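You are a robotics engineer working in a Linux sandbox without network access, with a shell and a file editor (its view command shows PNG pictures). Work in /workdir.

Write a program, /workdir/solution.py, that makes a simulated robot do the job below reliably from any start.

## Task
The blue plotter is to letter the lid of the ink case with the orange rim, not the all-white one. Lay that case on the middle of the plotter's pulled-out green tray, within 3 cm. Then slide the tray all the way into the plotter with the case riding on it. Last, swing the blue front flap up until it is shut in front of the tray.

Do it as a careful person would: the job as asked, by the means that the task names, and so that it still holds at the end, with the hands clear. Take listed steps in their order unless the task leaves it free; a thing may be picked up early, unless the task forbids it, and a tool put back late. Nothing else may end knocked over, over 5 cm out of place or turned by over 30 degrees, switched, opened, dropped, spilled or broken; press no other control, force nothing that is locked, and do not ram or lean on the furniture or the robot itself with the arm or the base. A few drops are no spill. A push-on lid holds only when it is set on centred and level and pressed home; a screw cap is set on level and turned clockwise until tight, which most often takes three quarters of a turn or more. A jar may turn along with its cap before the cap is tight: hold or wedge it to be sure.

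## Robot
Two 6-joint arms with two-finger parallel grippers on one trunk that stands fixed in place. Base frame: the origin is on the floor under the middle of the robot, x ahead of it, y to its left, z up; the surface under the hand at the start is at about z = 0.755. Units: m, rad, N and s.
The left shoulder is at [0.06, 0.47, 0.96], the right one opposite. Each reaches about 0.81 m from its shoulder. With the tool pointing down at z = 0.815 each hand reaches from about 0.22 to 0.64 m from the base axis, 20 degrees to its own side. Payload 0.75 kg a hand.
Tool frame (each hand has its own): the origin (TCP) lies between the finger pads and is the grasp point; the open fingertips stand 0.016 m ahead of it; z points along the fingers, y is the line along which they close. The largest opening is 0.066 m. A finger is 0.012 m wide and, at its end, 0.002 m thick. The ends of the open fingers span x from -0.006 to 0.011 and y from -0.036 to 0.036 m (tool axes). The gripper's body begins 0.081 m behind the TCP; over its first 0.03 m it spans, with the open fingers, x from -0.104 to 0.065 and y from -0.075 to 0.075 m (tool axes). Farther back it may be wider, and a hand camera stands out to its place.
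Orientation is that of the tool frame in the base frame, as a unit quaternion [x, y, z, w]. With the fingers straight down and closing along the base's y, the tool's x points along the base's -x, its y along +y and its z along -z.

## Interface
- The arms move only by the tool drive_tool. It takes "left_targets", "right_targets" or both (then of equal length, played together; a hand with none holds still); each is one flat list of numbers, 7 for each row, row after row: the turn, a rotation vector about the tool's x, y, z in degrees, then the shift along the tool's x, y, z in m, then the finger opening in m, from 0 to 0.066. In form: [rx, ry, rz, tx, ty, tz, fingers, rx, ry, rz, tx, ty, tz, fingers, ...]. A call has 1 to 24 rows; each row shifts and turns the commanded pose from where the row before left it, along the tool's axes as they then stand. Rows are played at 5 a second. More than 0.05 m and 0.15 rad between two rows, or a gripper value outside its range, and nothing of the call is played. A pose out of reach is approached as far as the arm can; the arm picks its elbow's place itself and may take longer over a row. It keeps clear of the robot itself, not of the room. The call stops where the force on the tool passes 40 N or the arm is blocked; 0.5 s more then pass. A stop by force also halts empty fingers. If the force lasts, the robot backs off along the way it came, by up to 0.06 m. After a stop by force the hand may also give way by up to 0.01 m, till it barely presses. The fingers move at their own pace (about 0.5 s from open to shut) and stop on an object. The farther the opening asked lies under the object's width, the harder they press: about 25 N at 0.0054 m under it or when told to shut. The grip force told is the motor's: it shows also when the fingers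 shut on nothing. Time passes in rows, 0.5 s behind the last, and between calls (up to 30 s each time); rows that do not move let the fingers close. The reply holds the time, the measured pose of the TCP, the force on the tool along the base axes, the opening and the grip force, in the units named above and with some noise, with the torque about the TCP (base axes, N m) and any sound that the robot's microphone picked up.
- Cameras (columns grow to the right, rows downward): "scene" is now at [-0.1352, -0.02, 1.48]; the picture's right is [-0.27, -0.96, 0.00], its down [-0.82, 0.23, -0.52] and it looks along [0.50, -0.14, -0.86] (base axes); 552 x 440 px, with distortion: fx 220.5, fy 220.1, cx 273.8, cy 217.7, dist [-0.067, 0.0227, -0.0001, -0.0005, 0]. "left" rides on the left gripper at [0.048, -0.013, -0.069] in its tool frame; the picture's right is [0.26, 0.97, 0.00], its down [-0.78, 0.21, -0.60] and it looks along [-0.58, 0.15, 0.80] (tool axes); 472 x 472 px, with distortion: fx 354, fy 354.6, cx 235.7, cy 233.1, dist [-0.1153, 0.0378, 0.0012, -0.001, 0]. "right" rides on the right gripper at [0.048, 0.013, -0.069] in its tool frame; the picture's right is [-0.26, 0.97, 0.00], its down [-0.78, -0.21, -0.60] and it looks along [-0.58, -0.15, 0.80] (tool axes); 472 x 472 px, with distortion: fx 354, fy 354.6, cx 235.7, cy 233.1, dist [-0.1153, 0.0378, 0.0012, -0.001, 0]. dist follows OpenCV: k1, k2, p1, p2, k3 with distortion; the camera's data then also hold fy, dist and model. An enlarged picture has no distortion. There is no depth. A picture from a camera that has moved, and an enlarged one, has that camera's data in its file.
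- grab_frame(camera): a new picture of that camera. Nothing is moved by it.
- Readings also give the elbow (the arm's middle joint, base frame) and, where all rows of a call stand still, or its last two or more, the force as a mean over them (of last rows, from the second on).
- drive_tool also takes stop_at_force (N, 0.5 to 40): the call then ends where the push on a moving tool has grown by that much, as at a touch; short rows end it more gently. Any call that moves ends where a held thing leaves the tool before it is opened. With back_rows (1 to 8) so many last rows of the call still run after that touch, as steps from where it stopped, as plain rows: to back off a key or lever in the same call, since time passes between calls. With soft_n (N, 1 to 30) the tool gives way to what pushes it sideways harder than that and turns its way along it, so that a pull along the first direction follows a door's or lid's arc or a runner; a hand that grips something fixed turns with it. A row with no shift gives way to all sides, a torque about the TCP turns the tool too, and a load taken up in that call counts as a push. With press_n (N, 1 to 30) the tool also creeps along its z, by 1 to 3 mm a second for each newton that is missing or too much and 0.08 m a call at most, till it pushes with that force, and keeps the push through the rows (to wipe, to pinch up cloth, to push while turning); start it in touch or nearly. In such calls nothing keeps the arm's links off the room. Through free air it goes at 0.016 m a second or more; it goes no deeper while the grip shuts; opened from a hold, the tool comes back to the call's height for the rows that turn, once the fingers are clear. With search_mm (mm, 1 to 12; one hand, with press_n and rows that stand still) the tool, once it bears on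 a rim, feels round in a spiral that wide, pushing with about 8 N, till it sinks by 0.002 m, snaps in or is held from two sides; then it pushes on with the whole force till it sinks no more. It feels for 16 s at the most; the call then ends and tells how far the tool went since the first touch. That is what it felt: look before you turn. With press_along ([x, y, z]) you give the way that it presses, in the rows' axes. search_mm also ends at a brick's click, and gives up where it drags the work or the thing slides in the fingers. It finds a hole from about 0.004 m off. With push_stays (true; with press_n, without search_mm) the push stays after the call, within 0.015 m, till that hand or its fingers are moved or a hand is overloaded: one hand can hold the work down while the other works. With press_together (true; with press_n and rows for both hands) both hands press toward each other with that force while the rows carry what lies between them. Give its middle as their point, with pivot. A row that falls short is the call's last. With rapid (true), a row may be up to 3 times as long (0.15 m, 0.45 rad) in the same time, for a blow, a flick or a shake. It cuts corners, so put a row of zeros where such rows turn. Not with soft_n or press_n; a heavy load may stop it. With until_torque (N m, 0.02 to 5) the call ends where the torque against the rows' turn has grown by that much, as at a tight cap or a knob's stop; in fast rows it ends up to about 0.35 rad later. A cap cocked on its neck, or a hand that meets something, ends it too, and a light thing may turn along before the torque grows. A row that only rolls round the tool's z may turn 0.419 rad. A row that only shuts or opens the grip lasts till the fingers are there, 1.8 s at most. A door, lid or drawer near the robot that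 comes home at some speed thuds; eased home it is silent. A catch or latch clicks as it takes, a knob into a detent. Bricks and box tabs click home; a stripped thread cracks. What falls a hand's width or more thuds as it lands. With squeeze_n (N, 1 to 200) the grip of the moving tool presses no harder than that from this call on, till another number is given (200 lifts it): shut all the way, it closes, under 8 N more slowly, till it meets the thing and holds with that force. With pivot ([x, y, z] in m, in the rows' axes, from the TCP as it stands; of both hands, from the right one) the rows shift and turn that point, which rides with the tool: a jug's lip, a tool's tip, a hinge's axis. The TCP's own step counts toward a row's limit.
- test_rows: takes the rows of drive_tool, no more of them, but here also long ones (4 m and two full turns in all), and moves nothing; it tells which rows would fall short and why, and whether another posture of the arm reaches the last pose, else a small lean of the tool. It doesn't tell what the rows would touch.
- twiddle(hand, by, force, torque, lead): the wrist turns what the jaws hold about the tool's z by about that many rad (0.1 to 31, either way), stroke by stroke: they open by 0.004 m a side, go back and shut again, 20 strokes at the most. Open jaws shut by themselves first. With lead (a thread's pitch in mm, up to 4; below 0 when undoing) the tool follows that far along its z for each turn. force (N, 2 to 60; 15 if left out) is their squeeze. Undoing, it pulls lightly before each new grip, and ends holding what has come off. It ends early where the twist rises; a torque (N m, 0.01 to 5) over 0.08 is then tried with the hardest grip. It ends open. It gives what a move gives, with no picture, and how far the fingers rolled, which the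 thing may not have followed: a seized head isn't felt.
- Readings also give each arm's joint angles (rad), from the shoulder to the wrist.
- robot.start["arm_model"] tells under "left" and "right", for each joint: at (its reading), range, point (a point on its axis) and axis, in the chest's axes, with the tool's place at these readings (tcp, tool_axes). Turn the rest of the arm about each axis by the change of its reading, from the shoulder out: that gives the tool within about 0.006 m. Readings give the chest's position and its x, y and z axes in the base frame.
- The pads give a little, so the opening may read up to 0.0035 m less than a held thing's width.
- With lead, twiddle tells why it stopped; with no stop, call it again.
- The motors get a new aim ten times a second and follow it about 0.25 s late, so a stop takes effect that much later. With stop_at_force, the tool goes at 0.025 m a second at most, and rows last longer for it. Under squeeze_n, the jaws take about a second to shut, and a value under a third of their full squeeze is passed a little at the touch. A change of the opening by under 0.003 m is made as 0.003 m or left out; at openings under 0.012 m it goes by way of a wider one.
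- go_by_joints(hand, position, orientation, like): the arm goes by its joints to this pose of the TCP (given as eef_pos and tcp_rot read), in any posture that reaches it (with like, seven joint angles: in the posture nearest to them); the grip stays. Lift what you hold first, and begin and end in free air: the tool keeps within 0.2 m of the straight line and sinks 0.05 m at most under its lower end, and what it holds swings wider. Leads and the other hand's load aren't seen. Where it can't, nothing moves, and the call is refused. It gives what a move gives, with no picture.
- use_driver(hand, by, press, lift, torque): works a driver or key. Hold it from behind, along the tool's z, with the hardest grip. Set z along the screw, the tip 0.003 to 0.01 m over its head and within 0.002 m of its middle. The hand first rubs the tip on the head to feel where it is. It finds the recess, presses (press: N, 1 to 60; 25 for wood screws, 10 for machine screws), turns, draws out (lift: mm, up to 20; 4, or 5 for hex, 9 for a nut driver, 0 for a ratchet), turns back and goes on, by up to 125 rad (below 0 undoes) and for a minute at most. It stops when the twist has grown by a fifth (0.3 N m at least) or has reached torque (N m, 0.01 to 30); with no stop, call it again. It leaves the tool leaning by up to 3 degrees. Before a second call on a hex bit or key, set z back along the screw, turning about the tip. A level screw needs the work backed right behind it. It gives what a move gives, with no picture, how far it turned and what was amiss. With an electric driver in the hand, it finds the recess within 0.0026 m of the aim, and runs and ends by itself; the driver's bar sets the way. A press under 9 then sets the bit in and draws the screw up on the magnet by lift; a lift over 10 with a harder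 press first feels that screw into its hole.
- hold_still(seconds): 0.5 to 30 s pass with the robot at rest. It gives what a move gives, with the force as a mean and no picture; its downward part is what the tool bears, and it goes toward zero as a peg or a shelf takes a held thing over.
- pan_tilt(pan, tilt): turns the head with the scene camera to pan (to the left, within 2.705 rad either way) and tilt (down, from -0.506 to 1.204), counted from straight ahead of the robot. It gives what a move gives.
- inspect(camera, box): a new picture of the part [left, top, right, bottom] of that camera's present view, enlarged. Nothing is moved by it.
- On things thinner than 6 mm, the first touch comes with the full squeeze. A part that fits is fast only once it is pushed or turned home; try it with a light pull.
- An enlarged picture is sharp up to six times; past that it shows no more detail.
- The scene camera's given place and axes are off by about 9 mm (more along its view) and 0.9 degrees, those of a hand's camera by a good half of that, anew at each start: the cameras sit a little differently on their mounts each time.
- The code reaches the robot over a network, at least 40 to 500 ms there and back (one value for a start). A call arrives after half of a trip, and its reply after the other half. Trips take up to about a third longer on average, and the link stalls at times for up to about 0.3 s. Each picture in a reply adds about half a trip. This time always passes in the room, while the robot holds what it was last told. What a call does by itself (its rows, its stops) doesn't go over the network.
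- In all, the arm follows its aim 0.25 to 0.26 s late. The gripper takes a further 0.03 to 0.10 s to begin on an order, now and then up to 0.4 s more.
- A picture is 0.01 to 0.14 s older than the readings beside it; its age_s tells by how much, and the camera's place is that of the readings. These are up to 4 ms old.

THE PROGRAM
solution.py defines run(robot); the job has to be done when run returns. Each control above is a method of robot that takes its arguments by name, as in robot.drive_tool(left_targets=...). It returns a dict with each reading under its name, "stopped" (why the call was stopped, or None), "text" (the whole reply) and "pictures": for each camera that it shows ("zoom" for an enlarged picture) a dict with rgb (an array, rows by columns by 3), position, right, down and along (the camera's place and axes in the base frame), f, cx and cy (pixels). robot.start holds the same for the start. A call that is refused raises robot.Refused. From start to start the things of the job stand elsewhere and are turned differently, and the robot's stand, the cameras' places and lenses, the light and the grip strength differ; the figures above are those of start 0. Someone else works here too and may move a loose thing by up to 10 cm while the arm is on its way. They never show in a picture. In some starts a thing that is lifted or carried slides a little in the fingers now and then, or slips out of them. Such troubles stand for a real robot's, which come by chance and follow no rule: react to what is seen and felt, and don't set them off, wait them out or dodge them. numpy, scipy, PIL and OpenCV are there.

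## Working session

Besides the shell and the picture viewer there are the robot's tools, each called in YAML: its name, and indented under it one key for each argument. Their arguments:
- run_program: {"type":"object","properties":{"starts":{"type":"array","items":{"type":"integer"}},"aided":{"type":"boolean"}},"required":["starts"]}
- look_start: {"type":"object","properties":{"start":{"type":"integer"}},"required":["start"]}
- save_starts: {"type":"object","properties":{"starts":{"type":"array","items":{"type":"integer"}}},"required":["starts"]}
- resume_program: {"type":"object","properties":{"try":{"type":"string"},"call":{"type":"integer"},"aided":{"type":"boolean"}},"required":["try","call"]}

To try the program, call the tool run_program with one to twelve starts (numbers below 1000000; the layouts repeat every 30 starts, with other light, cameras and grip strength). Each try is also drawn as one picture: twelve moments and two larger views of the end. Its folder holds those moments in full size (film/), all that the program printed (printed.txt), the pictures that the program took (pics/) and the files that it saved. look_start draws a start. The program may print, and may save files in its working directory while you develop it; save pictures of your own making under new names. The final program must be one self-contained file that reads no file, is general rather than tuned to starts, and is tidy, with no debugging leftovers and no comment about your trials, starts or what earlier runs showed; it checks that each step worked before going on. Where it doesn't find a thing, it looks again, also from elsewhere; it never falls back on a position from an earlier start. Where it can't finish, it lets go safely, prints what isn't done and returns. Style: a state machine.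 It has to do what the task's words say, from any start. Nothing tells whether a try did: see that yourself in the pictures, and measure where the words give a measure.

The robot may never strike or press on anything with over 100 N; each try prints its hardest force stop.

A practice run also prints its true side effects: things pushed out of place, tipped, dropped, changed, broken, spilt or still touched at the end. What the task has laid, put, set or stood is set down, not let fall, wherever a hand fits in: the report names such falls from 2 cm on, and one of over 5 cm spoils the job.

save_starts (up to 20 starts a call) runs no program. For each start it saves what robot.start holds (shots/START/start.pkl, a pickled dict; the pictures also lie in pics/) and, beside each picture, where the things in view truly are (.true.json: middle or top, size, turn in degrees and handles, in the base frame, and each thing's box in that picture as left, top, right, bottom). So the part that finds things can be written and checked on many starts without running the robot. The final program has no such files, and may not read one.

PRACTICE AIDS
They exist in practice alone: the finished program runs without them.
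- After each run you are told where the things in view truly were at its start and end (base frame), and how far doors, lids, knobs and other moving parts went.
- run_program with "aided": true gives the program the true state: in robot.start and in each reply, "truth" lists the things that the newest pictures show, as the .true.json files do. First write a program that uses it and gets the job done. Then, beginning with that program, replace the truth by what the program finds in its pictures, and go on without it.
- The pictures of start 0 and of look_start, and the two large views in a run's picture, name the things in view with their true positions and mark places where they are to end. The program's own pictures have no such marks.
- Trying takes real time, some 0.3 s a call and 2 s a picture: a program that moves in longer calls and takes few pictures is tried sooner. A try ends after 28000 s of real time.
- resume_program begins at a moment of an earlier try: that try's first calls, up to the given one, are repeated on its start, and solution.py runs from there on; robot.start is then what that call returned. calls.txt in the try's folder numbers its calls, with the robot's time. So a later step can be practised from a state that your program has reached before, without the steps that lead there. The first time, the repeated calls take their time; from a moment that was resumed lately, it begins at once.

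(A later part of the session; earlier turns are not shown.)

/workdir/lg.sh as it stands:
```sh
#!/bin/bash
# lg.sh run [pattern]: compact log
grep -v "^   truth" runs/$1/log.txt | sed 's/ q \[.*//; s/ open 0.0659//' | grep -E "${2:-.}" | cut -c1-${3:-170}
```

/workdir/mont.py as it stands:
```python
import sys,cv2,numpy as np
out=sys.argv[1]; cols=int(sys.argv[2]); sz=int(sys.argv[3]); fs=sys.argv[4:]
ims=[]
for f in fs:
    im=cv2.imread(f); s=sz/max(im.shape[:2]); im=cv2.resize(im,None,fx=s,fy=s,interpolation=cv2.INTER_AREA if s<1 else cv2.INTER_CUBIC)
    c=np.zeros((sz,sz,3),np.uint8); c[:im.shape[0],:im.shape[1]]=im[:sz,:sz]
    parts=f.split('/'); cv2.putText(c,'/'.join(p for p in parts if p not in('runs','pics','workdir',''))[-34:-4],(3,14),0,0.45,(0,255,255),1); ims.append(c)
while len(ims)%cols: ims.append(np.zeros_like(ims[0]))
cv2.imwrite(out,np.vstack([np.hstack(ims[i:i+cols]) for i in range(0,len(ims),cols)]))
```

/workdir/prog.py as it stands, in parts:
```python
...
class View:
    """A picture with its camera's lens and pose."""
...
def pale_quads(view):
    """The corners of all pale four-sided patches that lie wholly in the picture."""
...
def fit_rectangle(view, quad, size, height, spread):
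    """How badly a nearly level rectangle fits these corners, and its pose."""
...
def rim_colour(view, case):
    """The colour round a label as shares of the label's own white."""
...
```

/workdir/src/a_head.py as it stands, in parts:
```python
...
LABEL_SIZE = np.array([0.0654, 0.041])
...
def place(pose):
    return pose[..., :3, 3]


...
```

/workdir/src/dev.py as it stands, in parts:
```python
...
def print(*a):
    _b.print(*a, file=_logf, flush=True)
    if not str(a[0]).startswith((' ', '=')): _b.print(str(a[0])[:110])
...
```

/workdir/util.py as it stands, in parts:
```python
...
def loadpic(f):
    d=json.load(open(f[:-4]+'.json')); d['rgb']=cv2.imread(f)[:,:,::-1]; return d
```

```bash
cd /workdir && ./lg.sh 012_start48 | sed -n '/== push_tray/,$p' | grep -v "follow n1 " | cut -c1-140; ./lg.sh 012_start48 | sed -n '/#5[5-9]/p;/#6[0-9]/p' | cut -c1-130;  ./lg.sh 012_start47 "correct|plan_next|find_|==" 150 | head -40
```

```text
== push_tray  (call 32, t 48.5)
== sight_white_case  (call 32, t 48.5)
  #33 t52.4 r follow n10 free tool (-0.2507 -0.1241 0.9540) err [-1.  -0.   4.6] F [ 9.3 11.   2.2] open 0.0660
  find_white_case -> (0.2661 -0.2921 0.7708) h-14.1 s9.7 [0.2s]
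  #35 t56.6 r follow n12 free tool (-0.1331 -0.0029 0.8401) err [ 0.2 -2.9  1.4] F [ -5.7 -12.7   4.7] open 0.0000
== feel_table  (call 35, t 56.6)
  #36 t58.4 r follow n4 free tool (-0.1136 -0.0016 0.7973) err [ 0.8 -1.6  1.1] F [ -8.7 -12.9   5.5] open 0.0000
  #37 t59.8 r follow n3 cont tool (-0.1124 -0.0007 0.7822) err [ 2.  -0.7  1. ] F [ -6.8 -10.9   5.9] open 0.0000
  pressed True tip [-0.102   0.0009  0.7615] F [ -7.4 -17.5  13.9] clicked False
  #42 correct by [0.  0.  0.6] mm [ 0.  0. -0.] deg -> place_err [19.5 23.9 -0.9] turn_err [ 1.7 -4.2 -6.9] mount [-1.2 -0.3  2.5] n5
  #43 t66.8 r follow n3 free tool (-0.1237 -0.0001 0.8015) err [-0.4 -0.1 -2.2] F [ 6.4 13.3 -9.4] open 0.0000
  #44 t68.2 r follow n2 free tool (-0.1082 -0.0015 0.8043) err [ 0.1 -1.5  0.6] F [ -6.9 -11.1   5.8] open 0.0000
  #46 t74.9 r follow n25 cont tool (0.0362 0.0020 0.8033) err [-2.5  2.  -0.4] F [-14.1 -12.8   6. ] open 0.0000
  pressed True tip [0.0671 0.0131 0.7888] F [-24.5 -15.8   6.5] clicked False
  #57 t88.9 r follow n10 cont tool (-0.0850 0.0012 0.8395) err [-2.7  1.2  0.8] F [ 8.2 14.3 -8.5] open 0.0000
  #57 correct by [-8.1  0.   0. ] mm [ 0. -0.  0.] deg -> place_err [11.4 23.9 -0.9] turn_err [ 1.7 -4.2 -6.9] mount [-1.2 -0.3  2.5] n5
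== shut_flap  (call 57, t 88.9)
  #58 t90.5 r follow n4 free tool (-0.0969 0.0804 0.8184) err [-4.6  0.4 -0.3] F [ -6.3 -16.5   4.1] open 0.0000
== feel_table  (call 58, t 90.5)
  #59 t92.1 r follow n3 free tool (-0.0764 0.0807 0.7967) err [-1.   0.7  1. ] F [ -8.9 -15.5   5.8] open 0.0000
  #60 t93.5 r follow n3 cont tool (-0.0766 0.0777 0.7781) err [-1.2 -2.3 -2.6] F [-1.4 -1.3  6.1] open 0.0000
  pressed True tip [-0.0622  0.0802  0.7709] F [ -7.1 -15.    6.6] clicked False
  #61 correct by [ 0.   0.  -7.9] mm [ 0. -0. -0.] deg -> place_err [11.4 23.9 -8.9] turn_err [ 1.7 -4.2 -6.9] mount [-1.2 -0.3  2.5] n5
  #63 t97.3 r follow n3 cont tool (-0.0572 0.0800 0.7735) err [-1.9 -0.  -1.2] F [ -8.7 -16.8   7. ] open 0.0000
  pressed True tip [-0.0372  0.0825  0.7629] F [-14.8 -17.6   6.8] clicked False
  #67 correct by [1.2 0.  0. ] mm [ 0. -0. -0.] deg -> place_err [12.6 23.9 -8.9] turn_err [ 1.7 -4.2 -6.9] mount [-1.2 -0.3  2.5] n5
  #68 t105.4 r follow n14 cont tool (-0.0103 0.0792 0.8414) err [-1.8 -0.8 -1.4] F [-1.9 -3.8 -7.7] open 0.0000
  #69 t106.7 r follow n2 cont tool (-0.0248 0.0791 0.8311) err [-1.  -0.9 -2.1] F [12.3 21.  -7.2] open 0.0000
  #71 t110.9 r follow n11 cont tool (0.0271 0.0803 0.8540) err [-1.2  0.3 -0.3] F [-15.4 -21.3   1.5] open 0.0000
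   STOP stopped in row 1 (right hand): the force on the tool passed its limit at 40 N (the readings are from after the stop); the commanded 
  pressed True tip [0.0564 0.086  0.8422] F [1.2 2.4 0.5] clicked False
  #80 t122.4 r follow n8 cont tool (-0.0728 0.0788 0.8620) err [-0.5 -1.2  3.3] F [ 9.7 18.3 -7.2] open 0.0000
SHUT_FLAP: the flap did not click shut
== back_off  (call 80, t 122.4)
  #81 t124.3 r follow n5 cont tool (-0.1253 0.0760 0.9111) err [ 0.8 -2.5  3.8] F [ 7.5 18.3 -4.4] open 0.0000
== shut_flap  (call 81, t 124.3)
  #82 t126.1 r follow n4 free tool (-0.0910 0.0789 0.8214) err [ 1.3 -1.1  2.7] F [ -8.1 -14.8   4.6] open 0.0000
== feel_table  (call 82, t 126.1)
  #83 t127.6 r follow n3 free tool (-0.0750 0.0802 0.7986) err [0.4 0.2 3. ] F [ -9.1 -15.2   5.1] open 0.0000
  #84 t129.1 r follow n3 cont tool (-0.0743 0.0798 0.7830) err [ 1.1 -0.2  2.4] F [ -6.4 -10.8   6.2] open 0.0000
  pressed True tip [-0.0628  0.0803  0.7533] F [ -7.8 -15.   11.5] clicked False
  #92 correct by [0.  0.  9.7] mm [0. 0. 0.] deg -> place_err [12.6 23.9  0.8] turn_err [ 1.7 -4.2 -6.9] mount [-1.2 -0.3  2.5] n5
  #97 t143.9 r follow n3 cont tool (-0.0550 0.0810 0.7768) err [0.3 1.  2.1] F [ -9.2 -16.2   6.1] open 0.0000
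  pressed True tip [-0.0336  0.0831  0.7672] F [-14.9 -18.6   8.3] clicked False
  #102 correct by [-2.4  0.   0. ] mm [-0.  0. -0.] deg -> place_err [10.2 23.9  0.8] turn_err [ 1.7 -4.2 -6.9] mount [-1.2 -0.3  2.5] n5
  #103 t153.0 r follow n14 cont tool (-0.0137 0.0809 0.8420) err [-5.3  0.9 -0.8] F [-12.7 -18.2   2.6] open 0.0000
  #104 t154.2 r follow n2 cont tool (-0.0271 0.0801 0.8321) err [-3.3  0.1 -1.1] F [12.2 21.4 -8.4] open 0.0000
  #107 t159.6 r follow n11 cont tool (0.0272 0.0812 0.8551) err [-1.2  1.2  0.7] F [-15.2 -22.1   2.9] open 0.0000
  #108 t160.9 r follow n2 cont tool (0.0312 0.0828 0.8545) err [-1.9  2.8 -0.2] F [-17.1 -22.    2.3] open 0.0000
   SOUND heard: click
  pressed True tip [0.0477 0.0953 0.8409] F [-29.8 -24.6   2.7] clicked True
  #116 t171.2 r follow n8 cont tool (-0.0744 0.0807 0.8590) err [-2.1  0.7  0.3] F [10.1 18.2 -6.2] open 0.0000
  #117 t176.2 r follow n20 free tool (-0.2801 -0.2893 1.1032) err [-3.3 -3.6  2.4] F [7.3 5.2 7.3] open 0.0000
Done.
  #55 t84.9 r follow n1 cont tool (0.0548 0.0118 0.8009) err [-10.9  11.8  -2.8] F [-24.5 -15.2   6.5] open 0.0000
  #56 t86.0 r follow n1 cont tool (0.0550 0.0128 0.7978) err [-13.7  12.8  -5.9] F [-24.5 -15.8   6.5] open 0.0000
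  #57 t88.9 r follow n10 cont tool (-0.0850 0.0012 0.8395) err [-2.7  1.2  0.8] F [ 8.2 14.3 -8.5] open 0.0000
  #57 correct by [-8.1  0.   0. ] mm [ 0. -0.  0.] deg -> place_err [11.4 23.9 -0.9] turn_err [ 1.7 -4.2 -6.9] mount [-1.2 -0.3  2
  #58 t90.5 r follow n4 free tool (-0.0969 0.0804 0.8184) err [-4.6  0.4 -0.3] F [ -6.3 -16.5   4.1] open 0.0000
  #59 t92.1 r follow n3 free tool (-0.0764 0.0807 0.7967) err [-1.   0.7  1. ] F [ -8.9 -15.5   5.8] open 0.0000
  #60 t93.5 r follow n3 cont tool (-0.0766 0.0777 0.7781) err [-1.2 -2.3 -2.6] F [-1.4 -1.3  6.1] open 0.0000
  #61 t94.6 r follow n1 cont tool (-0.0745 0.0802 0.7796) err [0.9 0.2 1.9] F [ -7.1 -15.    6.6] open 0.0000
  #61 correct by [ 0.   0.  -7.9] mm [ 0. -0. -0.] deg -> place_err [11.4 23.9 -8.9] turn_err [ 1.7 -4.2 -6.9] mount [-1.2 -0.3  2
  #62 t95.8 r follow n1 free tool (-0.0703 0.0810 0.7744) err [ 0.   1.  -0.3] F [ 0.8  4.1 -7. ] open 0.0000
  #63 t97.3 r follow n3 cont tool (-0.0572 0.0800 0.7735) err [-1.9 -0.  -1.2] F [ -8.7 -16.8   7. ] open 0.0000
  #64 t98.4 r follow n1 cont tool (-0.0542 0.0801 0.7741) err [-1.9  0.1 -0.6] F [ -9.6 -15.3   5.7] open 0.0000
  #65 t99.6 r follow n1 cont tool (-0.0510 0.0792 0.7735) err [-1.7 -0.8 -1.2] F [ -9.9 -15.6   7. ] open 0.0000
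  #66 t100.7 r follow n1 cont tool (-0.0497 0.0805 0.7740) err [-3.4  0.5 -0.7] F [-11.5 -17.2   6.7] open 0.0000
  #67 t101.7 r follow n1 cont tool (-0.0495 0.0825 0.7717) err [-6.1  2.5 -3. ] F [-14.8 -17.6   6.8] open 0.0000
  #67 correct by [1.2 0.  0. ] mm [ 0. -0. -0.] deg -> place_err [12.6 23.9 -8.9] turn_err [ 1.7 -4.2 -6.9] mount [-1.2 -0.3  2.5]
  #68 t105.4 r follow n14 cont tool (-0.0103 0.0792 0.8414) err [-1.8 -0.8 -1.4] F [-1.9 -3.8 -7.7] open 0.0000
  #69 t106.7 r follow n2 cont tool (-0.0248 0.0791 0.8311) err [-1.  -0.9 -2.1] F [12.3 21.  -7.2] open 0.0000
== find_plotter  (call 0, t 0.0)
== find_case  (call 5, t 7.9)
  find_orange_case -> (-0.1726 0.2244 0.7800) h91.4 s1.1 [0.1s]
  find_white_case -> (-0.0855 0.2300 0.6954) h91.2 s4.3 [0.1s]
== approach  (call 6, t 7.9)
  plan_next_move -> Transfer left cost 0.54 tilt 18 roll 0 goal (0.0000 0.0000 0.8060) h165.0 s0.0 [0.1s]
== survey  (call 6, t 7.9)
  #9 correct by [ 40.9 -12.7   1.3] mm [ 0.5  5.4 -2.8] deg -> place_err [ 40.9 -12.7   1.3] turn_err [ 0.5  5.4 -2.8] mount [ -1.4  -1.1 -11.1] n3
  find_orange_case -> (-0.1436 0.2375 0.7654) h-90.3 s9.3 [0.3s]
  #12 correct by [ 2.2 13.   3.4] mm [ 1.7 -9.1 -0.7] deg -> place_err [43.2  0.2  4.7] turn_err [ 2.  -3.7 -3.6] mount [ -1.4  -1.1 -11.1] n4
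== approach  (call 12, t 20.0)
  plan_next_move -> Transfer left cost 1.13 tilt 18 roll -4 goal (0.0000 0.0000 0.8060) h15.0 s0.0 [0.1s]
  find_orange_case -> (-0.1283 0.2358 0.7822) h89.2 s6.4 [0.1s]
  #15 correct by [ 6.8  4.2 -3.7] mm [-5.2  3.5  1.2] deg -> place_err [50.   4.5  1. ] turn_err [-3.1 -0.1 -2.4] mount [ -1.4  -1.1 -11.1] n5
== grasp  (call 15, t 29.9)
  find_orange_case -> None [0.1s]
== back_off  (call 17, t 31.8)
== find_case  (call 18, t 33.8)
  find_orange_case -> (-0.0450 0.2924 0.7872) h91.7 s5.6 [0.1s]
  #20 correct by [ 8.1 14.6  1.2] mm [ 4.9  2.7 -0.1] deg -> place_err [58.  19.1  2.2] turn_err [ 1.8  2.5 -2.6] mount [ -1.4  -1.1 -11.1] n5
== approach  (call 20, t 38.0)
  plan_next_move -> Transfer left cost 0.35 tilt 18 roll 0 goal (0.0000 0.0000 0.8060) h165.0 s0.0 [0.1s]
  find_orange_case -> (-0.0600 0.3085 0.7682) h-89.4 s6.2 [0.2s]
  #22 correct by [1.  8.4 2. ] mm [ 0.9 -6.2 -0.3] deg -> place_err [59.1 27.4  4.2] turn_err [ 2.6 -3.7 -3. ] mount [ -1.4  -1.1 -11.1] n5
== grasp  (call 22, t 43.9)
  find_orange_case -> (-0.0567 0.3064 0.7764) h-89.7 s0.6 [0.1s]
  #24 correct by [ 0.2 -0.3 -2.3] mm [ 0.3  0.5 -0.1] deg -> place_err [59.2 27.2  1.9] turn_err [ 2.9 -3.2 -3.1] mount [ -1.4  -1.1 -11.1] n5
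  find_orange_case -> (-0.0569 0.3069 0.7740) h-89.8 s0.2 [0.1s]
  #26 correct by [-0.1  0.   0. ] mm [-0.2 -0.1  0.1] deg -> place_err [59.1 27.2  1.9] turn_err [ 2.7 -3.3 -3. ] mount [ -1.4  -1.1 -11.1] n5
  find_orange_case -> (-0.0567 0.3065 0.7745) h-89.9 s0.2 [0.1s]
  #28 correct by [ 0.  -0.  -0.5] mm [ 0.1  0.1 -0. ] deg -> place_err [59.1 27.2  1.4] turn_err [ 2.8 -3.2 -3.1] mount [ -1.4  -1.1 -11.1] n5
== carry  (call 29, t 50.6)
== check_hold  (call 30, t 51.8)
  find_orange_case -> (-0.0621 0.3057 0.7877) h-89.7 s0.7 [0.1s]
== check_hold  (call 33, t 58.5)
  find_orange_case -> (0.0018 0.0031 0.8205) h-14.6 s0.6 [0.1s]
== set_down  (call 34, t 58.5)
== check_case  (call 38, t 64.0)
== survey  (call 38, t 64.0)
  #42 correct by [-20.6 -31.1   2. ] mm [2.  6.5 0.4] deg -> place_err [38.5 -3.9  3.4] turn_err [ 5.   3.3 -2.4] mount [ -1.4  -1.1 -11.1] n5
```

```bash
cd /workdir && cat > an2.py <<'EOF'
import re,glob,numpy as np,sys
num=r'[-+]?\d*\.?\d+'
for d in sorted(sum([glob.glob('runs/%s_*'%k) for k in sys.argv[1:]],[])):
    L=open(d+'/log.txt').read().split('\n'); arm=None; sv={}; cur={}; last=None; rel=None; state=''
    for i,l in enumerate(L):
        m=re.match(r'  #\d+ t\S+ (\w) follow',l)
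        if m: arm=m.group(1)
        if l.startswith('== ') and l.split()[1] not in('survey','check_hold','feel_table'): state=l.split()[1]
        if 'correct by' in l:
            e=np.array(re.findall(num,l.split('place_err')[1])[:3],float); cur[arm]=e
            if 'fit_tray -> ok' in L[i-1]:
                if state=='check_case': chk=e
                else: sv[arm]=e
        if state=='carry' and 'find_orange_case -> (' in l:
            last=np.array(re.findall(num,l)[:2],float)*1000; drift=cur[arm]-sv.get(arm,cur[arm]*np.nan); s0=sv.get(arm,cur[arm]*np.nan)
        if state=='check_case' and 'find_orange_case -> (' in l:
            c=np.array(re.findall(num,l)[:2],float)*1000
            print(d[5:],arm,'miss',np.round(c-last),'drift',np.round(drift[:2]),'miss+drift',np.round(c-last+drift[:2]),'survey2-1',np.round(chk-s0)[:2]); sv[arm]=chk
EOF
python3 an2.py 010 011 012; ./lg.sh 012_start47 | sed -n '/#33 /,/== push/p' | grep -v "follow n1 " | cut -c1-140
```

```text
010_start19 r miss [-4.  2.] drift [4. 0.] miss+drift [0. 2.] survey2-1 [-1. -0.]
010_start24 r miss [-2.  6.] drift [ 2. -5.] miss+drift [-1.  0.] survey2-1 [ 0. -1.]
010_start26 r miss [2. 4.] drift [-0. -4.] miss+drift [ 2. -1.] survey2-1 [-1. -0.]
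011_start1 l miss [1. 1.] drift [-0.  2.] miss+drift [1. 2.] survey2-1 [-0.  2.]
011_start11 r miss [232. -24.] drift [ 8. -0.] miss+drift [239. -25.] survey2-1 [2. 2.]
011_start16 r miss [-3. 10.] drift [-2. -2.] miss+drift [-4.  8.] survey2-1 [-0. -1.]
011_start26 r miss [136. -38.] drift [4. 2.] miss+drift [141. -36.] survey2-1 [-0.  0.]
011_start3 r miss [  6. -11.] drift [-5.  3.] miss+drift [ 2. -8.] survey2-1 [-1. -1.]
011_start5 r miss [1. 7.] drift [ 2. -1.] miss+drift [3. 7.] survey2-1 [0. 1.]
012_start30 r miss [ 1. -1.] drift [-2. -2.] miss+drift [-1. -2.] survey2-1 [ 0. -0.]
012_start34 l miss [-0. -5.] drift [-0.  4.] miss+drift [-1. -1.] survey2-1 [-2.  1.]
012_start36 r miss [0. 8.] drift [ 1. -1.] miss+drift [2. 7.] survey2-1 [-1.  1.]
012_start37 l miss [-4. -1.] drift [0. 2.] miss+drift [-4.  1.] survey2-1 [-0.  1.]
012_start38 r miss [ -0. -14.] drift [-0.  2.] miss+drift [ -0. -12.] survey2-1 [-1. -0.]
012_start39 r miss [3. 5.] drift [-2. -0.] miss+drift [1. 5.] survey2-1 [0. 1.]
012_start40 r miss [-2. -1.] drift [0. 4.] miss+drift [-2.  4.] survey2-1 [0. 1.]
012_start42 l miss [-4. -9.] drift [5. 6.] miss+drift [ 2. -3.] survey2-1 [-0.  2.]
012_start44 l miss [2. 2.] drift [-3. -1.] miss+drift [-1.  0.] survey2-1 [-2.  1.]
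012_start45 l miss [2. 4.] drift [-0. -2.] miss+drift [2. 2.] survey2-1 [-3. -1.]
012_start47 l miss [-23. -40.] drift [18. 40.] miss+drift [-5.  0.] survey2-1 [-2.  9.]
012_start47 l miss [-23. -40.] drift [18. 40.] miss+drift [-4. -0.] survey2-1 [-2.  9.]
012_start47 l miss [ 3. -0.] drift [-4. -7.] miss+drift [-1. -8.] survey2-1 [-0. -9.]
012_start48 r miss [-2.  1.] drift [-1.  3.] miss+drift [-3.  3.] survey2-1 [-1. -0.]
  #33 t58.5 l follow n22 free tool (0.0033 0.0018 0.8206) err [1.6 2.6 0.1] F [-22.3   1.2   0.9] open 0.0510
== check_hold  (call 33, t 58.5)
  find_orange_case -> (0.0018 0.0031 0.8205) h-14.6 s0.6 [0.1s]
  in hand vs plan [ 1.2054 -0.333   0.5275 -0.2029 -0.0821 -0.0943]
== set_down  (call 34, t 58.5)
  #35 t59.8 l follow n2 cont tool (0.0035 -0.0014 0.8149) err [ 1.7 -0.6  4.4] F [8.  0.8 9.5] open 0.0510
  pressed True tip [ 0.0102 -0.0036  0.801 ] F [5.3 1.2 9.4] clicked False
  #38 t64.0 l follow n7 cont tool (-0.0446 0.0128 0.8801) err [ 0.7  0.8 -2.8] F [18.7  0.2 -3.1] open 0.0660
== check_case  (call 38, t 64.0)
== survey  (call 38, t 64.0)
  #39 t65.8 l follow n6 free tool (-0.0963 -0.0235 0.9690) err [2.1 1.4 0.8] F [-25.2   3.2  -6. ] open 0.0660
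  fit_tray -> None [0.1s]
  #41 t68.0 l follow n6 free tool (-0.0950 0.0289 0.9657) err [ 2.7  1.2 -2.5] F [23.5 -1.   2.9] open 0.0660
  fit_tray -> ok [0.1s]
  #42 correct by [-20.6 -31.1   2. ] mm [2.  6.5 0.4] deg -> place_err [38.5 -3.9  3.4] turn_err [ 5.   3.3 -2.4] mount [ -1.4  -1.1 -11.1] 
  find_orange_case -> (-0.0215 -0.0368 0.8054) h-12.7 s2.4 [0.2s]
  find_orange_case -> (-0.0209 -0.0370 0.8042) h-12.6 s2.1 [0.2s]
  #42 correct by [-3.1 -5.   1. ] mm [-2.1 -0.1 -0.2] deg -> place_err [35.4 -8.9  4.4] turn_err [ 2.9  3.3 -2.6] mount [ -1.4  -1.1 -11.1] 
== approach  (call 42, t 68.0)
  plan_next_move -> Transfer left cost 0.06 tilt 18 roll 0 goal (0.0000 0.0000 0.8060) h165.0 s0.0 [0.1s]
  #43 t70.5 l follow n6 free tool (-0.0691 -0.0265 0.8824) err [-0.7 -0.2  1.8] F [4.2 0.3 5.8] open 0.0660
  find_orange_case -> (-0.0241 -0.0440 0.8136) h-15.2 s2.1 [0.1s]
  #44 correct by [-0.4 -2.5 -7.3] mm [-2.   0.2  0.6] deg -> place_err [ 35.  -11.5  -2.9] turn_err [ 0.9  3.5 -1.9] mount [ -1.4  -1.1 -11.
== grasp  (call 44, t 70.5)
  #45 t72.3 l follow n4 free tool (-0.0316 -0.0412 0.8359) err [0.5 0.7 0.3] F [-18.2  -1.    2.6] open 0.0660
  find_orange_case -> (-0.0244 -0.0412 0.8072) h-15.2 s0.3 [0.1s]
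  #46 correct by [-0.1  0.2 -1.2] mm [ 0.3 -0.2 -0.1] deg -> place_err [ 35.  -11.3  -4.1] turn_err [ 1.1  3.3 -2. ] mount [ -1.4  -1.1 -11.
  #47 t74.0 l follow n4 cont tool (-0.0226 -0.0403 0.8077) err [1.  1.1 0.7] F [-18.1  -1.6   3.4] open 0.0660
  find_orange_case -> (-0.0244 -0.0408 0.8065) h-15.3 s0.1 [0.1s]
  #48 correct by [-0.  -0.  -0.5] mm [-0.  -0.1  0. ] deg -> place_err [ 35.  -11.3  -4.6] turn_err [ 1.1  3.2 -2. ] mount [ -1.4  -1.1 -11.
== carry  (call 49, t 75.8)
  #50 t77.0 l follow n3 free tool (-0.0246 -0.0392 0.8204) err [-2.2  1.3 -4.7] F [-0.5 -0.6 -8.9] open 0.0510
== check_hold  (call 50, t 77.0)
  find_orange_case -> (-0.0262 -0.0376 0.8193) h-15.3 s1.1 [0.1s]
  in hand vs plan [ 1.6419 -0.3264 -0.2798 -0.1512 -0.3209 -0.0726]
  #52 t78.5 l follow n2 free tool (-0.0220 -0.0405 0.8370) err [-1.1  0.7 -1.3] F [ 1.5 -0.2 -8.4] open 0.0510
  #53 t80.2 l follow n5 free tool (0.0031 -0.0004 0.8234) err [0.9 0.5 1.3] F [4.4 0.6 5.1] open 0.0510
== check_hold  (call 53, t 80.2)
  find_orange_case -> (0.0010 0.0008 0.8222) h-14.6 s0.3 [0.1s]
  in hand vs plan [ 1.6442 -0.3319 -0.2861 -0.1661 -0.3286 -0.036 ]
== set_down  (call 54, t 80.2)
  #55 t81.9 l follow n3 cont tool (0.0021 -0.0005 0.8106) err [-0.1  0.4 -0.7] F [4.9 0.8 4.5] open 0.0510
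  pressed True tip [ 0.0092 -0.0042  0.7934] F [7.4 0.9 9.8] clicked False
  #60 t87.9 l follow n7 cont tool (-0.0467 0.0109 0.8812) err [-0.4 -0.3  3.5] F [17.6  2.2 -3.2] open 0.0660
== check_case  (call 60, t 87.9)
== survey  (call 60, t 87.9)
  #61 t89.9 l follow n7 free tool (-0.0974 -0.0241 0.9686) err [1.  0.8 0.4] F [-21.6   1.3  -5.4] open 0.0660
  fit_tray -> ok [0.0s]
  #62 correct by [ 3.2 -2.   4.7] mm [-0.6  1.5 -1.5] deg -> place_err [ 38.2 -13.3   0.1] turn_err [ 0.5  4.7 -3.4] mount [ -1.4  -1.1 -11.
  find_orange_case -> (0.0039 0.0005 0.8038) h-11.8 s1.2 [0.2s]
== push_tray  (call 62, t 89.9)
```

```bash
cd /workdir && for s in 11 26; do echo "--- $s"; ./lg.sh 011_start$s | sed -n '/== carry/,/== push/p' | grep -v "follow n1 " | cut -c1-130 | tail -42 | head -36; done; grep -n "grab_frame" runs/011_start11/calls.txt | cut -c1-60 | tail -8; ls runs/011_start11/pics/*.png | tail -8;  ls runs/011_start26/pics/*.png | tail -8
```

```text
--- 11
== carry  (call 38, t 49.4)
  #39 t50.6 r follow n3 free tool (-0.2360 0.0271 0.7935) err [1.2 0.4 1.3] F [ 12.   27.8 -10.8] open 0.0511
== check_hold  (call 39, t 50.6)
  find_orange_case -> (-0.2347 0.0291 0.7931) h-114.4 s0.9 [0.1s]
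  in hand vs plan [-1.0634  0.529   1.3214  0.9433  0.1028  0.8734]
  #42 t55.6 r follow n17 free tool (-0.0055 -0.0000 0.8246) err [-3.2  0.6 -2.1] F [-18.5 -20.3   2.4] open 0.0511
== check_hold  (call 42, t 55.6)
  find_orange_case -> None [0.1s]
  in hand vs plan [-1.0634  0.529   1.3214  0.9433  0.1028  0.8734]
== set_down  (call 43, t 55.6)
  #45 t57.6 r follow n2 cont tool (-0.0024 -0.0009 0.8116) err [-0.1 -0.3  1.4] F [-10.9  -8.7   7.8] open 0.0511
  pressed True tip [0.0062 0.0051 0.7975] F [-1.8 -2.1  8.9] clicked False
  #50 t63.5 r follow n7 cont tool (-0.0594 -0.0339 0.8701) err [-0.8 -0.5  3.5] F [14.6 19.3 -5.1]
== check_case  (call 50, t 63.5)
== survey  (call 50, t 63.5)
  #51 t65.3 r follow n6 free tool (-0.1012 -0.0688 0.9562) err [-0.9  0.2  4.8] F [-1.2 -0.5 -9.2]
  fit_tray -> ok [0.0s]
  #52 correct by [-5.5  2.3  1.4] mm [ 3.8 -1.3 -2.5] deg -> place_err [ 10.5 -21.3   0.5] turn_err [ 0.3  3.6 -0.4] mount [  9.3 
  find_orange_case -> (-0.0031 0.0047 0.8049) h28.5 s1.0 [0.1s]
== push_tray  (call 52, t 65.3)
--- 26
CARRY: the right arm was stopped: stopped in row 8 (right hand): the held thing left the tool; the commanded pose is now the measu
== back_off  (call 41, t 62.7)
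  #43 t66.2 r follow n5 cont tool (-0.1258 -0.0076 0.9085) err [-0.9  0.8  9.9] F [12.5 15.8 -3.7]
== find_case  (call 43, t 66.2)
  #44 t68.4 r follow n7 free tool (-0.1737 -0.0875 1.0102) err [-2.3 -2.1  8.3] F [-0.7 -0.2 -8.4]
  find_orange_case -> (-0.1209 0.0471 0.7751) h78.3 s1.9 [0.2s]
  #45 correct by [5.4 6.  3.3] mm [-0.9  1.7  0.2] deg -> place_err [15.5 14.3  4.8] turn_err [-5.1  0.9  5.9] mount [ 4.   0.5 -9
== approach  (call 45, t 68.4)
  plan_next_move -> Transfer right cost 2.22 tilt 40 roll -4 goal (0.0000 0.0000 0.8060) h-135.0 s0.0 [0.0s]
  #46 t71.8 r follow n9 free tool (-0.1512 -0.0240 0.8305) err [-1.  -0.9  3.9] F [2.  2.4 4.8]
  find_orange_case -> (-0.1426 0.0514 0.7848) h-95.7 s2.0 [0.1s]
  #47 correct by [-1.1  1.1 -9.3] mm [ 1.3  0.8 -1.2] deg -> place_err [14.4 15.4 -4.5] turn_err [-3.8  1.8  4.7] mount [ 4.1  0.5
== grasp  (call 47, t 71.8)
  #48 t74.0 r follow n4 free tool (-0.1511 0.0325 0.8059) err [-1.4  1.5  5.3] F [ -9.5 -13.7   5.6]
  find_orange_case -> (-0.1379 0.0486 0.7727) h-95.8 s0.7 [0.1s]
  #50 correct by [ 0.1 -0.3  1.1] mm [-0.3 -0.6  0.3] deg -> place_err [14.5 15.1 -3.4] turn_err [-4.1  1.1  5. ] mount [ 4.1  0.5
  find_orange_case -> (-0.1381 0.0482 0.7740) h-95.8 s0.1 [0.1s]
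  #52 correct by [0.  0.  0.1] mm [-0.1  0.1  0. ] deg -> place_err [14.5 15.1 -3.3] turn_err [-4.1  1.2  5.1] mount [ 4.1  0.5 -9
  #53 t78.5 r follow n4 cont tool (-0.1393 0.0467 0.7798) err [-0.1  0.5  2.1] F [-11.3 -16.7   5.5]
  find_orange_case -> (-0.1363 0.0475 0.7744) h-95.9 s0.1 [0.1s]
  #54 correct by [ 0.  -0.  -0.4] mm [-0.1 -0.1  0.1] deg -> place_err [14.5 15.1 -3.7] turn_err [-4.2  1.1  5.1] mount [ 4.1  0.5
== carry  (call 55, t 80.5)
  #56 t82.1 r follow n3 free tool (-0.1383 0.0333 0.7961) err [-0.8  0.3 -1.1] F [11.  17.4 -8.5] open 0.0530
== check_hold  (call 56, t 82.1)
  find_orange_case -> (-0.1367 0.0342 0.7909) h-96.3 s4.3 [0.1s]
  in hand vs plan [ 1.1477  1.5416 -4.1736 -4.1617  0.1713  7.4985]
  #58 t83.9 r follow n3 free tool (-0.1379 0.0351 0.8335) err [1.3 0.2 1.1] F [-10.3 -18.3   3.4] open 0.0530
  #59 t87.0 r follow n11 free tool (-0.0039 0.0008 0.8331) err [-1.8 -0.1  0.7] F [-13.7 -16.    2.7] open 0.0530
== check_hold  (call 59, t 87.0)
  find_orange_case -> None [0.1s]
  in hand vs plan [ 1.1477  1.5416 -4.1736 -4.1617  0.1713  7.4985]
== set_down  (call 60, t 87.0)
  #62 t89.5 r follow n2 cont tool (-0.0020 0.0026 0.8178) err [-0.   1.8  2.5] F [2.7 4.8 5.1] open 0.0530
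  pressed True tip [0.0052 0.01   0.8057] F [-5.1 -5.2  7. ] clicked False
  #66 t95.3 r follow n7 cont tool (-0.0636 -0.0392 0.8645) err [0.1 0.3 3.6] F [11.  15.8 -5. ] open 0.0655
== check_case  (call 66, t 95.3)
27:27 40.1 s grab_frame
30:30 42.8 s grab_frame
35:35 46.2 s grab_frame
37:37 47.9 s grab_frame
40:40 50.7 s grab_frame
43:43 55.7 s grab_frame
52:52 65.4 s grab_frame
54:54 68.4 s grab_frame
runs/011_start11/pics/033_right.png
runs/011_start11/pics/036_right.png
runs/011_start11/pics/042_right.png
runs/011_start11/pics/044_right.png
runs/011_start11/pics/048_right.png
runs/011_start11/pics/052_right.png
runs/011_start11/pics/062_right.png
runs/011_start11/pics/065_right.png
runs/011_start26/pics/058_right.png
runs/011_start26/pics/062_right.png
runs/011_start26/pics/064_right.png
runs/011_start26/pics/066_right.png
runs/011_start26/pics/070_right.png
runs/011_start26/pics/074_right.png
runs/011_start26/pics/083_right.png
runs/011_start26/pics/086_right.png
```

```bash
cd /workdir && python3 mont.py v/a.png 3 440 runs/011_start11/pics/048_right.png runs/011_start11/pics/052_right.png runs/011_start26/pics/066_right.png runs/011_start26/pics/070_right.png runs/011_start26/pics/074_right.png runs/012_start48/pics/$(ls runs/012_start48/pics | grep png | tail -1); ./lg.sh 011_start11 "plan_next|find_orange|==" | sed -n 4,22p;  ./lg.sh 011_start26 "plan_next|find_orange|==" | sed -n 4,16p; cat util.py
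```

```text
== approach  (call 7, t 6.8)
  plan_next_move -> Drag left cost 4.02 [ 0.1159 -0.0311  0.    ] [1.2s]
== survey  (call 7, t 6.8)
  find_orange_case -> (-0.1575 0.1500 0.7716) h89.6 s2.2 [0.1s]
== drag  (call 12, t 16.6)
  find_orange_case -> None [0.1s]
== find_case  (call 19, t 27.5)
  find_orange_case -> (-0.2312 0.0429 0.7752) h64.5 s5.9 [0.1s]
== approach  (call 21, t 29.8)
  plan_next_move -> Transfer right cost 0.66 tilt 33 roll 0 goal (0.0000 0.0000 0.8060) h-150.0 s0.0 [0.1s]
== survey  (call 22, t 33.6)
  find_orange_case -> (-0.2407 0.0289 0.7703) h64.8 s6.3 [0.1s]
== grasp  (call 27, t 40.0)
  find_orange_case -> (-0.2345 0.0285 0.7754) h-115.4 s0.2 [0.1s]
  find_orange_case -> (-0.2349 0.0284 0.7747) h-115.4 s0.0 [0.1s]
  find_orange_case -> (-0.2315 0.0280 0.7746) h-115.4 s0.1 [0.1s]
== carry  (call 38, t 49.4)
== check_hold  (call 39, t 50.6)
  find_orange_case -> (-0.2347 0.0291 0.7931) h-114.4 s0.9 [0.1s]
== approach  (call 7, t 6.2)
  plan_next_move -> Drag left cost 4.56 [ 0.1545 -0.0414  0.    ] [0.6s]
== survey  (call 7, t 6.2)
  find_orange_case -> (-0.1265 0.1886 0.7777) h89.8 s1.1 [0.1s]
== drag  (call 13, t 19.2)
  find_orange_case -> (-0.1668 0.0376 0.7723) h90.2 s1.2 [0.1s]
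== approach  (call 22, t 33.4)
  plan_next_move -> Transfer right cost 0.70 tilt 33 roll 0 goal (0.0000 0.0000 0.8060) h-150.0 s0.0 [0.0s]
== survey  (call 24, t 40.6)
  find_orange_case -> (-0.1841 0.0431 0.7703) h-82.4 s4.3 [0.2s]
== grasp  (call 29, t 48.3)
  find_orange_case -> (-0.1764 0.0419 0.7722) h-83.2 s0.8 [0.1s]
  find_orange_case -> (-0.1761 0.0416 0.7742) h96.6 s0.1 [0.1s]
import json,pickle,numpy as np
from prog import *
np.set_printoptions(precision=3,suppress=True,linewidth=220)
def truth(s):
    T=[t for c in('scene','left','right') for t in json.load(open(f'/workdir/shots/{s%30}/pics/000_{c}.true.json'))['things']]
    mat=[t for t in T if t['name']=='pen plotter mat'][0]
    P=shift(*mat['top'][:2],0)@turn('z',(mat['yaw']+90)*DEG)
    cs=[inverse(P)@shift(*t['centre'][:2],0.774)@turn('z',t['yaw']*DEG) for t in T if 'ink' in t['name']]
    o=[c for c in cs if c[1,3]>0]; w=[c for c in cs if c[1,3]<0]
    return P,o[0],(w[0] if w else None)
def start(s): return pickle.load(open(f'/workdir/shots/{s}/start.pkl','rb'))
def loadpic(f):
    d=json.load(open(f[:-4]+'.json')); d['rgb']=cv2.imread(f)[:,:,::-1]; return d
```

View /workdir/v/a.png

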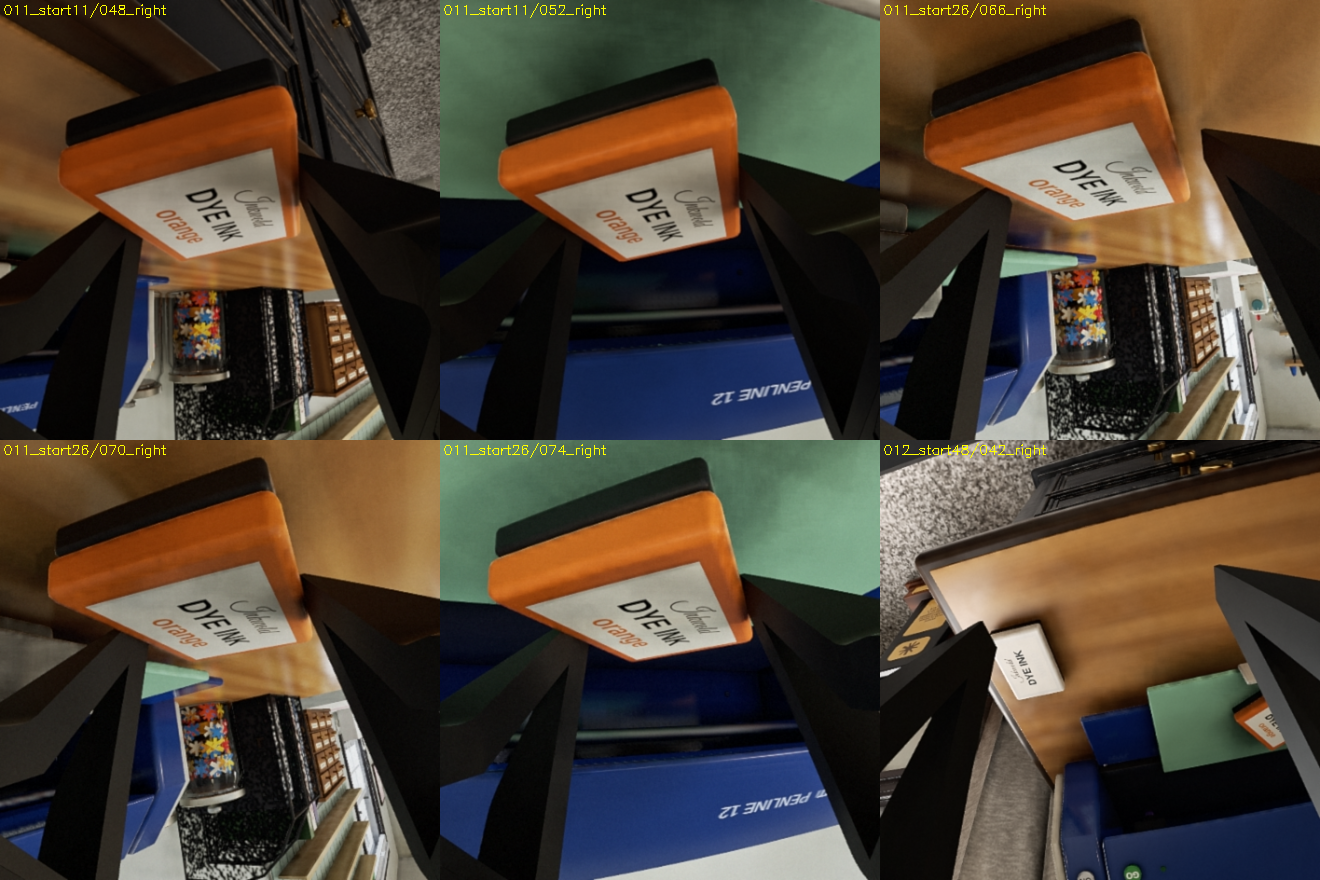

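```bash
cd /workdir && ./lg.sh 011_start11 | sed -n '/== drag/,/== approach/p' | cut -c1-150; ./lg.sh 011_start26 | sed -n '/== drag/,/== approach/p' | cut -c1-150;  ./lg.sh 010_start24 | sed -n '/== approach/,/== grasp/p' | grep -v "correct" | cut -c1-150; ls runs/011_start11/pics/*.png | head -16 | xargs -n1 basename | tr '\n' ' '; ls runs/011_start11/film
cat > t9.py <<'EOF'
from util import *
import sys
for f in sys.argv[1:]:
    v=View(loadpic(f)); print(f)
    for q in pale_quads(v):
        miss,c=fit_rectangle(v,q,LABEL_SIZE,lambda c:0.82,(0.03,0.3))
        print(np.round(q).astype(int).tolist(),round(miss,1),None if c is None else (place(c),rim_colour(v,c)))
EOF
python3 t9.py runs/011_start11/pics/052_right.png runs/011_start26/pics/074_right.png | cut -c1-170
```

```text
== drag  (call 12, t 16.6)
  #13 t18.5 l follow n5 free tool (-0.1592 0.1480 0.8113) err [-4.7 -2.   0.1] F [-19.4  15.    1.9] open 0.0300
  #14 t19.5 l follow n1 free tool (-0.1539 0.1486 0.8121) err [ 0.6 -1.4  0.9] F [-11.7   8.1   4. ] open 0.0300
  #15 t21.1 l follow n5 cont tool (-0.1537 0.1483 0.7865) err [ 0.8 -1.7  0.3] F [ 4.2 -1.   5.3] open 0.0300
  #16 t24.7 l follow n15 cont tool (-0.1876 0.0344 0.7835) err [-1.2  0.1 -2.7] F [ 16.3 -18.1  -6.9] open 0.0300
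  #17 t25.9 l follow n3 cont tool (-0.1888 0.0347 0.8159) err [-2.4  0.4 -5.3] F [-0.1  0.7 -9. ] open 0.0300
  #18 t27.5 l follow n5 free tool (-0.2389 0.0347 0.8613) err [ 1.2  0.1 -0.3] F [ 12.5 -14.3  -3. ]
  find_orange_case -> None [0.1s]
== find_case  (call 19, t 27.5)
  #20 t29.8 l follow n7 free tool (-0.2887 0.0093 0.9601) err [-1.1  0.3  3.7] F [-0.2  0.6 -7.6]
  find_orange_case -> (-0.2312 0.0429 0.7752) h64.5 s5.9 [0.1s]
  #21 correct by [18.2  7.4  4.5] mm [ 2.3  5.5 -0.1] deg -> place_err [12.3 -7.7  8.3] turn_err [ 6.   3.8 -8. ] mount [ -0.5   0.5 -10.4] n5
== approach  (call 21, t 29.8)
== drag  (call 13, t 19.2)
  #14 t21.5 l follow n5 free tool (-0.1305 0.1925 0.8093) err [-4.6  3.7 -2.2] F [-20.6  15.4   2. ] open 0.0300
  #15 t22.6 l follow n1 free tool (-0.1248 0.1909 0.8116) err [1.1 2.1 0.1] F [-12.    7.9   4.6] open 0.0300
  #16 t23.9 l follow n1 free tool (-0.1268 0.1904 0.8084) err [-0.9  1.7 -3.1] F [ 19.5 -14.8  -4.5] open 0.0300
  #17 t24.9 l follow n1 free tool (-0.1294 0.1905 0.8050) err [-3.5  1.7 -6.5] F [ 18.2 -12.   -6.1] open 0.0300
  #18 t26.4 l follow n4 cont tool (-0.1235 0.1907 0.7926) err [2.4 1.9 6.1] F [-14.3  10.8   8.2] open 0.0300
  #19 t30.3 l follow n15 cont tool (-0.1669 0.0410 0.7923) err [1.  6.6 5.8] F [ 10.7 -11.3  -3.1] open 0.0300
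  #20 t31.4 l follow n2 cont tool (-0.1710 0.0369 0.8151) err [-3.1  2.5 -6.4] F [-0.4  2.1 -9.4] open 0.0300
  #21 t33.4 l follow n5 free tool (-0.2317 0.0191 0.8494) err [-2.7  0.8 -4.3] F [ 10.7 -16.2  -5.4]
  find_orange_case -> (-0.1668 0.0376 0.7723) h90.2 s1.2 [0.1s]
  #22 correct by [-0.1 -1.6  1.1] mm [-1.  -0.4  0.5] deg -> place_err [ 0.3 24.4 -3. ] turn_err [0.2 2.6 1.2] mount [-0.1  3.  -6.2] n5
== approach  (call 22, t 33.4)
== approach  (call 7, t 4.8)
  plan_next_move -> Drag right cost 4.40 [0.   0.12 0.  ] [1.2s]
== survey  (call 7, t 4.8)
  #9 t10.8 r follow n13 free tool (-0.0981 0.0243 0.9755) err [-0.1 -1.6 -2.9] F [-19.5 -10.8  -6.1] open 0.0660
  fit_tray -> ok [0.1s]
  #11 t13.9 r follow n10 free tool (-0.1348 0.1349 0.8503) err [ 2.  -1.7 -3.4] F [3.2 1.6 5.3] open 0.0660
  find_orange_case -> (-0.1209 0.1960 0.7683) h1.3 s3.5 [0.1s]
== drag  (call 12, t 13.9)
  #13 t16.1 r follow n6 free tool (-0.1180 0.1953 0.8107) err [ 2.8 -1.4 -0.7] F [-23.4 -15.3   2.3] open 0.0300
  #14 t17.0 r follow n1 free tool (-0.1191 0.1965 0.8102) err [ 1.7 -0.2 -1.2] F [ 1.4  0.9 -0.2] open 0.0300
  #15 t17.8 r follow n1 free tool (-0.1208 0.1948 0.8052) err [ 0.  -1.9 -6.2] F [21.1 12.8 -2.2] open 0.0300
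  #16 t18.6 r follow n1 free tool (-0.1211 0.1950 0.8052) err [-0.3 -1.7 -6.2] F [17.3 12.3 -4.4] open 0.0300
  #17 t20.0 r follow n4 cont tool (-0.1221 0.1984 0.7928) err [-1.3  1.8  6.4] F [3.4 0.4 9.7] open 0.0299
  #18 t23.6 r follow n15 cont tool (-0.1177 0.0765 0.7928) err [ 0.3 -0.2  6.4] F [14.1  9.2 -3.3] open 0.0300
  #19 t24.6 r follow n2 cont tool (-0.1168 0.0753 0.8234) err [ 1.2 -1.4  2. ] F [-1.2  0.5 -8.9] open 0.0300
  #20 t26.2 r follow n5 free tool (-0.1333 0.0125 0.8553) err [-0.4 -2.8  1.6] F [12.6  8.1 -4.8] open 0.0660
  find_orange_case -> (-0.1180 0.0768 0.7733) h0.9 s0.5 [0.1s]
== approach  (call 21, t 26.2)
  plan_next_move -> Transfer right cost 0.03 tilt 18 roll 0 goal (0.0000 0.0000 0.8060) h-180.0 s0.0 [0.1s]
  #22 t30.1 r follow n14 free tool (-0.1666 0.0764 0.8494) err [-0.   0.4  0.8] F [-15.6 -14.1   0.9] open 0.0660
  find_orange_case -> (-0.1067 0.0711 0.7821) h-0.3 s3.7 [0.1s]
== grasp  (call 23, t 30.1)
000_left.png 000_right.png 000_scene.png 005_scene.png 006_zoom.png 007_zoom.png 008_zoom.png 009_left.png 012_left.png 014_left.png 023_left.png 026_left.png 028_right.png 031_right.png 033_right.png 036_right.png 00_0s.png
01_7s.png
02_20s.png
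03_38s.png
04_48s.png
05_62s.png
06_73s.png
07_84s.png
08_96s.png
09_114s.png
10_127s.png
11_136s.png
runs/011_start11/pics/052_right.png
[[307, 254], [200, 277], [101, 209], [291, 158]] 0.7 (array([ 0.567, -0.106,  0.824]), array([0.649, 0.311, 0.118], dtype=float32))
[[33, 432], [42, 436], [37, 462], [16, 447]] 14.9 (array([ 0.963, -0.806,  1.026]), array([0.911, 0.934, 0.933], dtype=float32))
[[307, 254], [200, 277], [101, 209], [291, 158]] 0.7 (array([ 0.567, -0.106,  0.824]), array([0.648, 0.311, 0.118], dtype=float32))
[[307, 254], [200, 277], [101, 209], [291, 158]] 0.8 (array([ 0.567, -0.106,  0.824]), array([0.649, 0.311, 0.118], dtype=float32))
[[307, 254], [200, 277], [102, 209], [291, 158]] 0.6 (array([ 0.567, -0.106,  0.824]), array([0.65 , 0.312, 0.118], dtype=float32))
runs/011_start26/pics/074_right.png
[[318, 217], [210, 236], [90, 179], [278, 130]] 0.6 (array([ 0.565, -0.112,  0.827]), array([0.654, 0.325, 0.158], dtype=float32))
[[318, 217], [210, 236], [90, 179], [278, 130]] 0.6 (array([ 0.565, -0.112,  0.827]), array([0.656, 0.326, 0.158], dtype=float32))
[[318, 217], [211, 236], [90, 179], [278, 130]] 0.7 (array([ 0.565, -0.112,  0.827]), array([0.655, 0.325, 0.158], dtype=float32))
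[[318, 217], [211, 235], [90, 179], [278, 130]] 0.9 (array([ 0.565, -0.112,  0.827]), array([0.661, 0.325, 0.16 ], dtype=float32))
[[318, 217], [210, 235], [90, 179], [278, 130]] 0.7 (array([ 0.565, -0.112,  0.827]), array([0.662, 0.326, 0.164], dtype=float32))
```

```bash
cd /workdir && python3 - <<'EOF'
import cv2
im=cv2.imread('runs/011_start11/film/02_20s.png'); print(im.shape)
cv2.imwrite('v/c1.png',cv2.resize(im[100:330,110:340],None,fx=3,fy=3,interpolation=cv2.INTER_CUBIC))
im=cv2.imread('runs/011_start11/film/01_7s.png')
cv2.imwrite('v/c0.png',cv2.resize(im[100:330,110:340],None,fx=3,fy=3,interpolation=cv2.INTER_CUBIC))
EOF
python3 mont.py v/a.png 3 440 runs/011_start11/pics/012_left.png runs/011_start11/pics/014_left.png runs/011_start11/pics/023_left.png runs/011_start11/pics/026_left.png v/c0.png v/c1.png; ./lg.sh 011_start11 | sed -n '/== approach/,/== drag/p' | head -12 | cut -c1-170
```

```text
(400, 640, 3)
== approach  (call 7, t 6.8)
  plan_next_move -> Drag left cost 4.02 [ 0.1159 -0.0311  0.    ] [1.2s]
== survey  (call 7, t 6.8)
  #9 t14.1 l follow n20 free tool (-0.1576 -0.0250 0.9322) err [ 0.1 -0.2 -2.5] F [-14.5  20.4  -2.3]
  fit_tray -> ok [0.1s]
  #10 correct by [ -3.2 -14.    3.2] mm [ 4.2  0.5 -8.3] deg -> place_err [ -3.2 -14.    3.2] turn_err [ 4.2  0.5 -8.3] mount [ -0.5   0.5 -10.5] n3
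  #11 t16.6 l follow n8 free tool (-0.2068 0.1475 0.8476) err [  1.1  -9.1 -14. ] F [ 16.5 -13.9  -4.5]
  find_orange_case -> (-0.1575 0.1500 0.7716) h89.6 s2.2 [0.1s]
  #12 correct by [-2.7 -1.1  0.6] mm [-0.7 -2.1  0.3] deg -> place_err [ -5.9 -15.1   3.8] turn_err [ 3.4 -1.5 -8.1] mount [ -0.5   0.5 -10.4] n4
== drag  (call 12, t 16.6)
== approach  (call 21, t 29.8)
  plan_next_move -> Transfer right cost 0.66 tilt 33 roll 0 goal (0.0000 0.0000 0.8060) h-150.0 s0.0 [0.1s]
```

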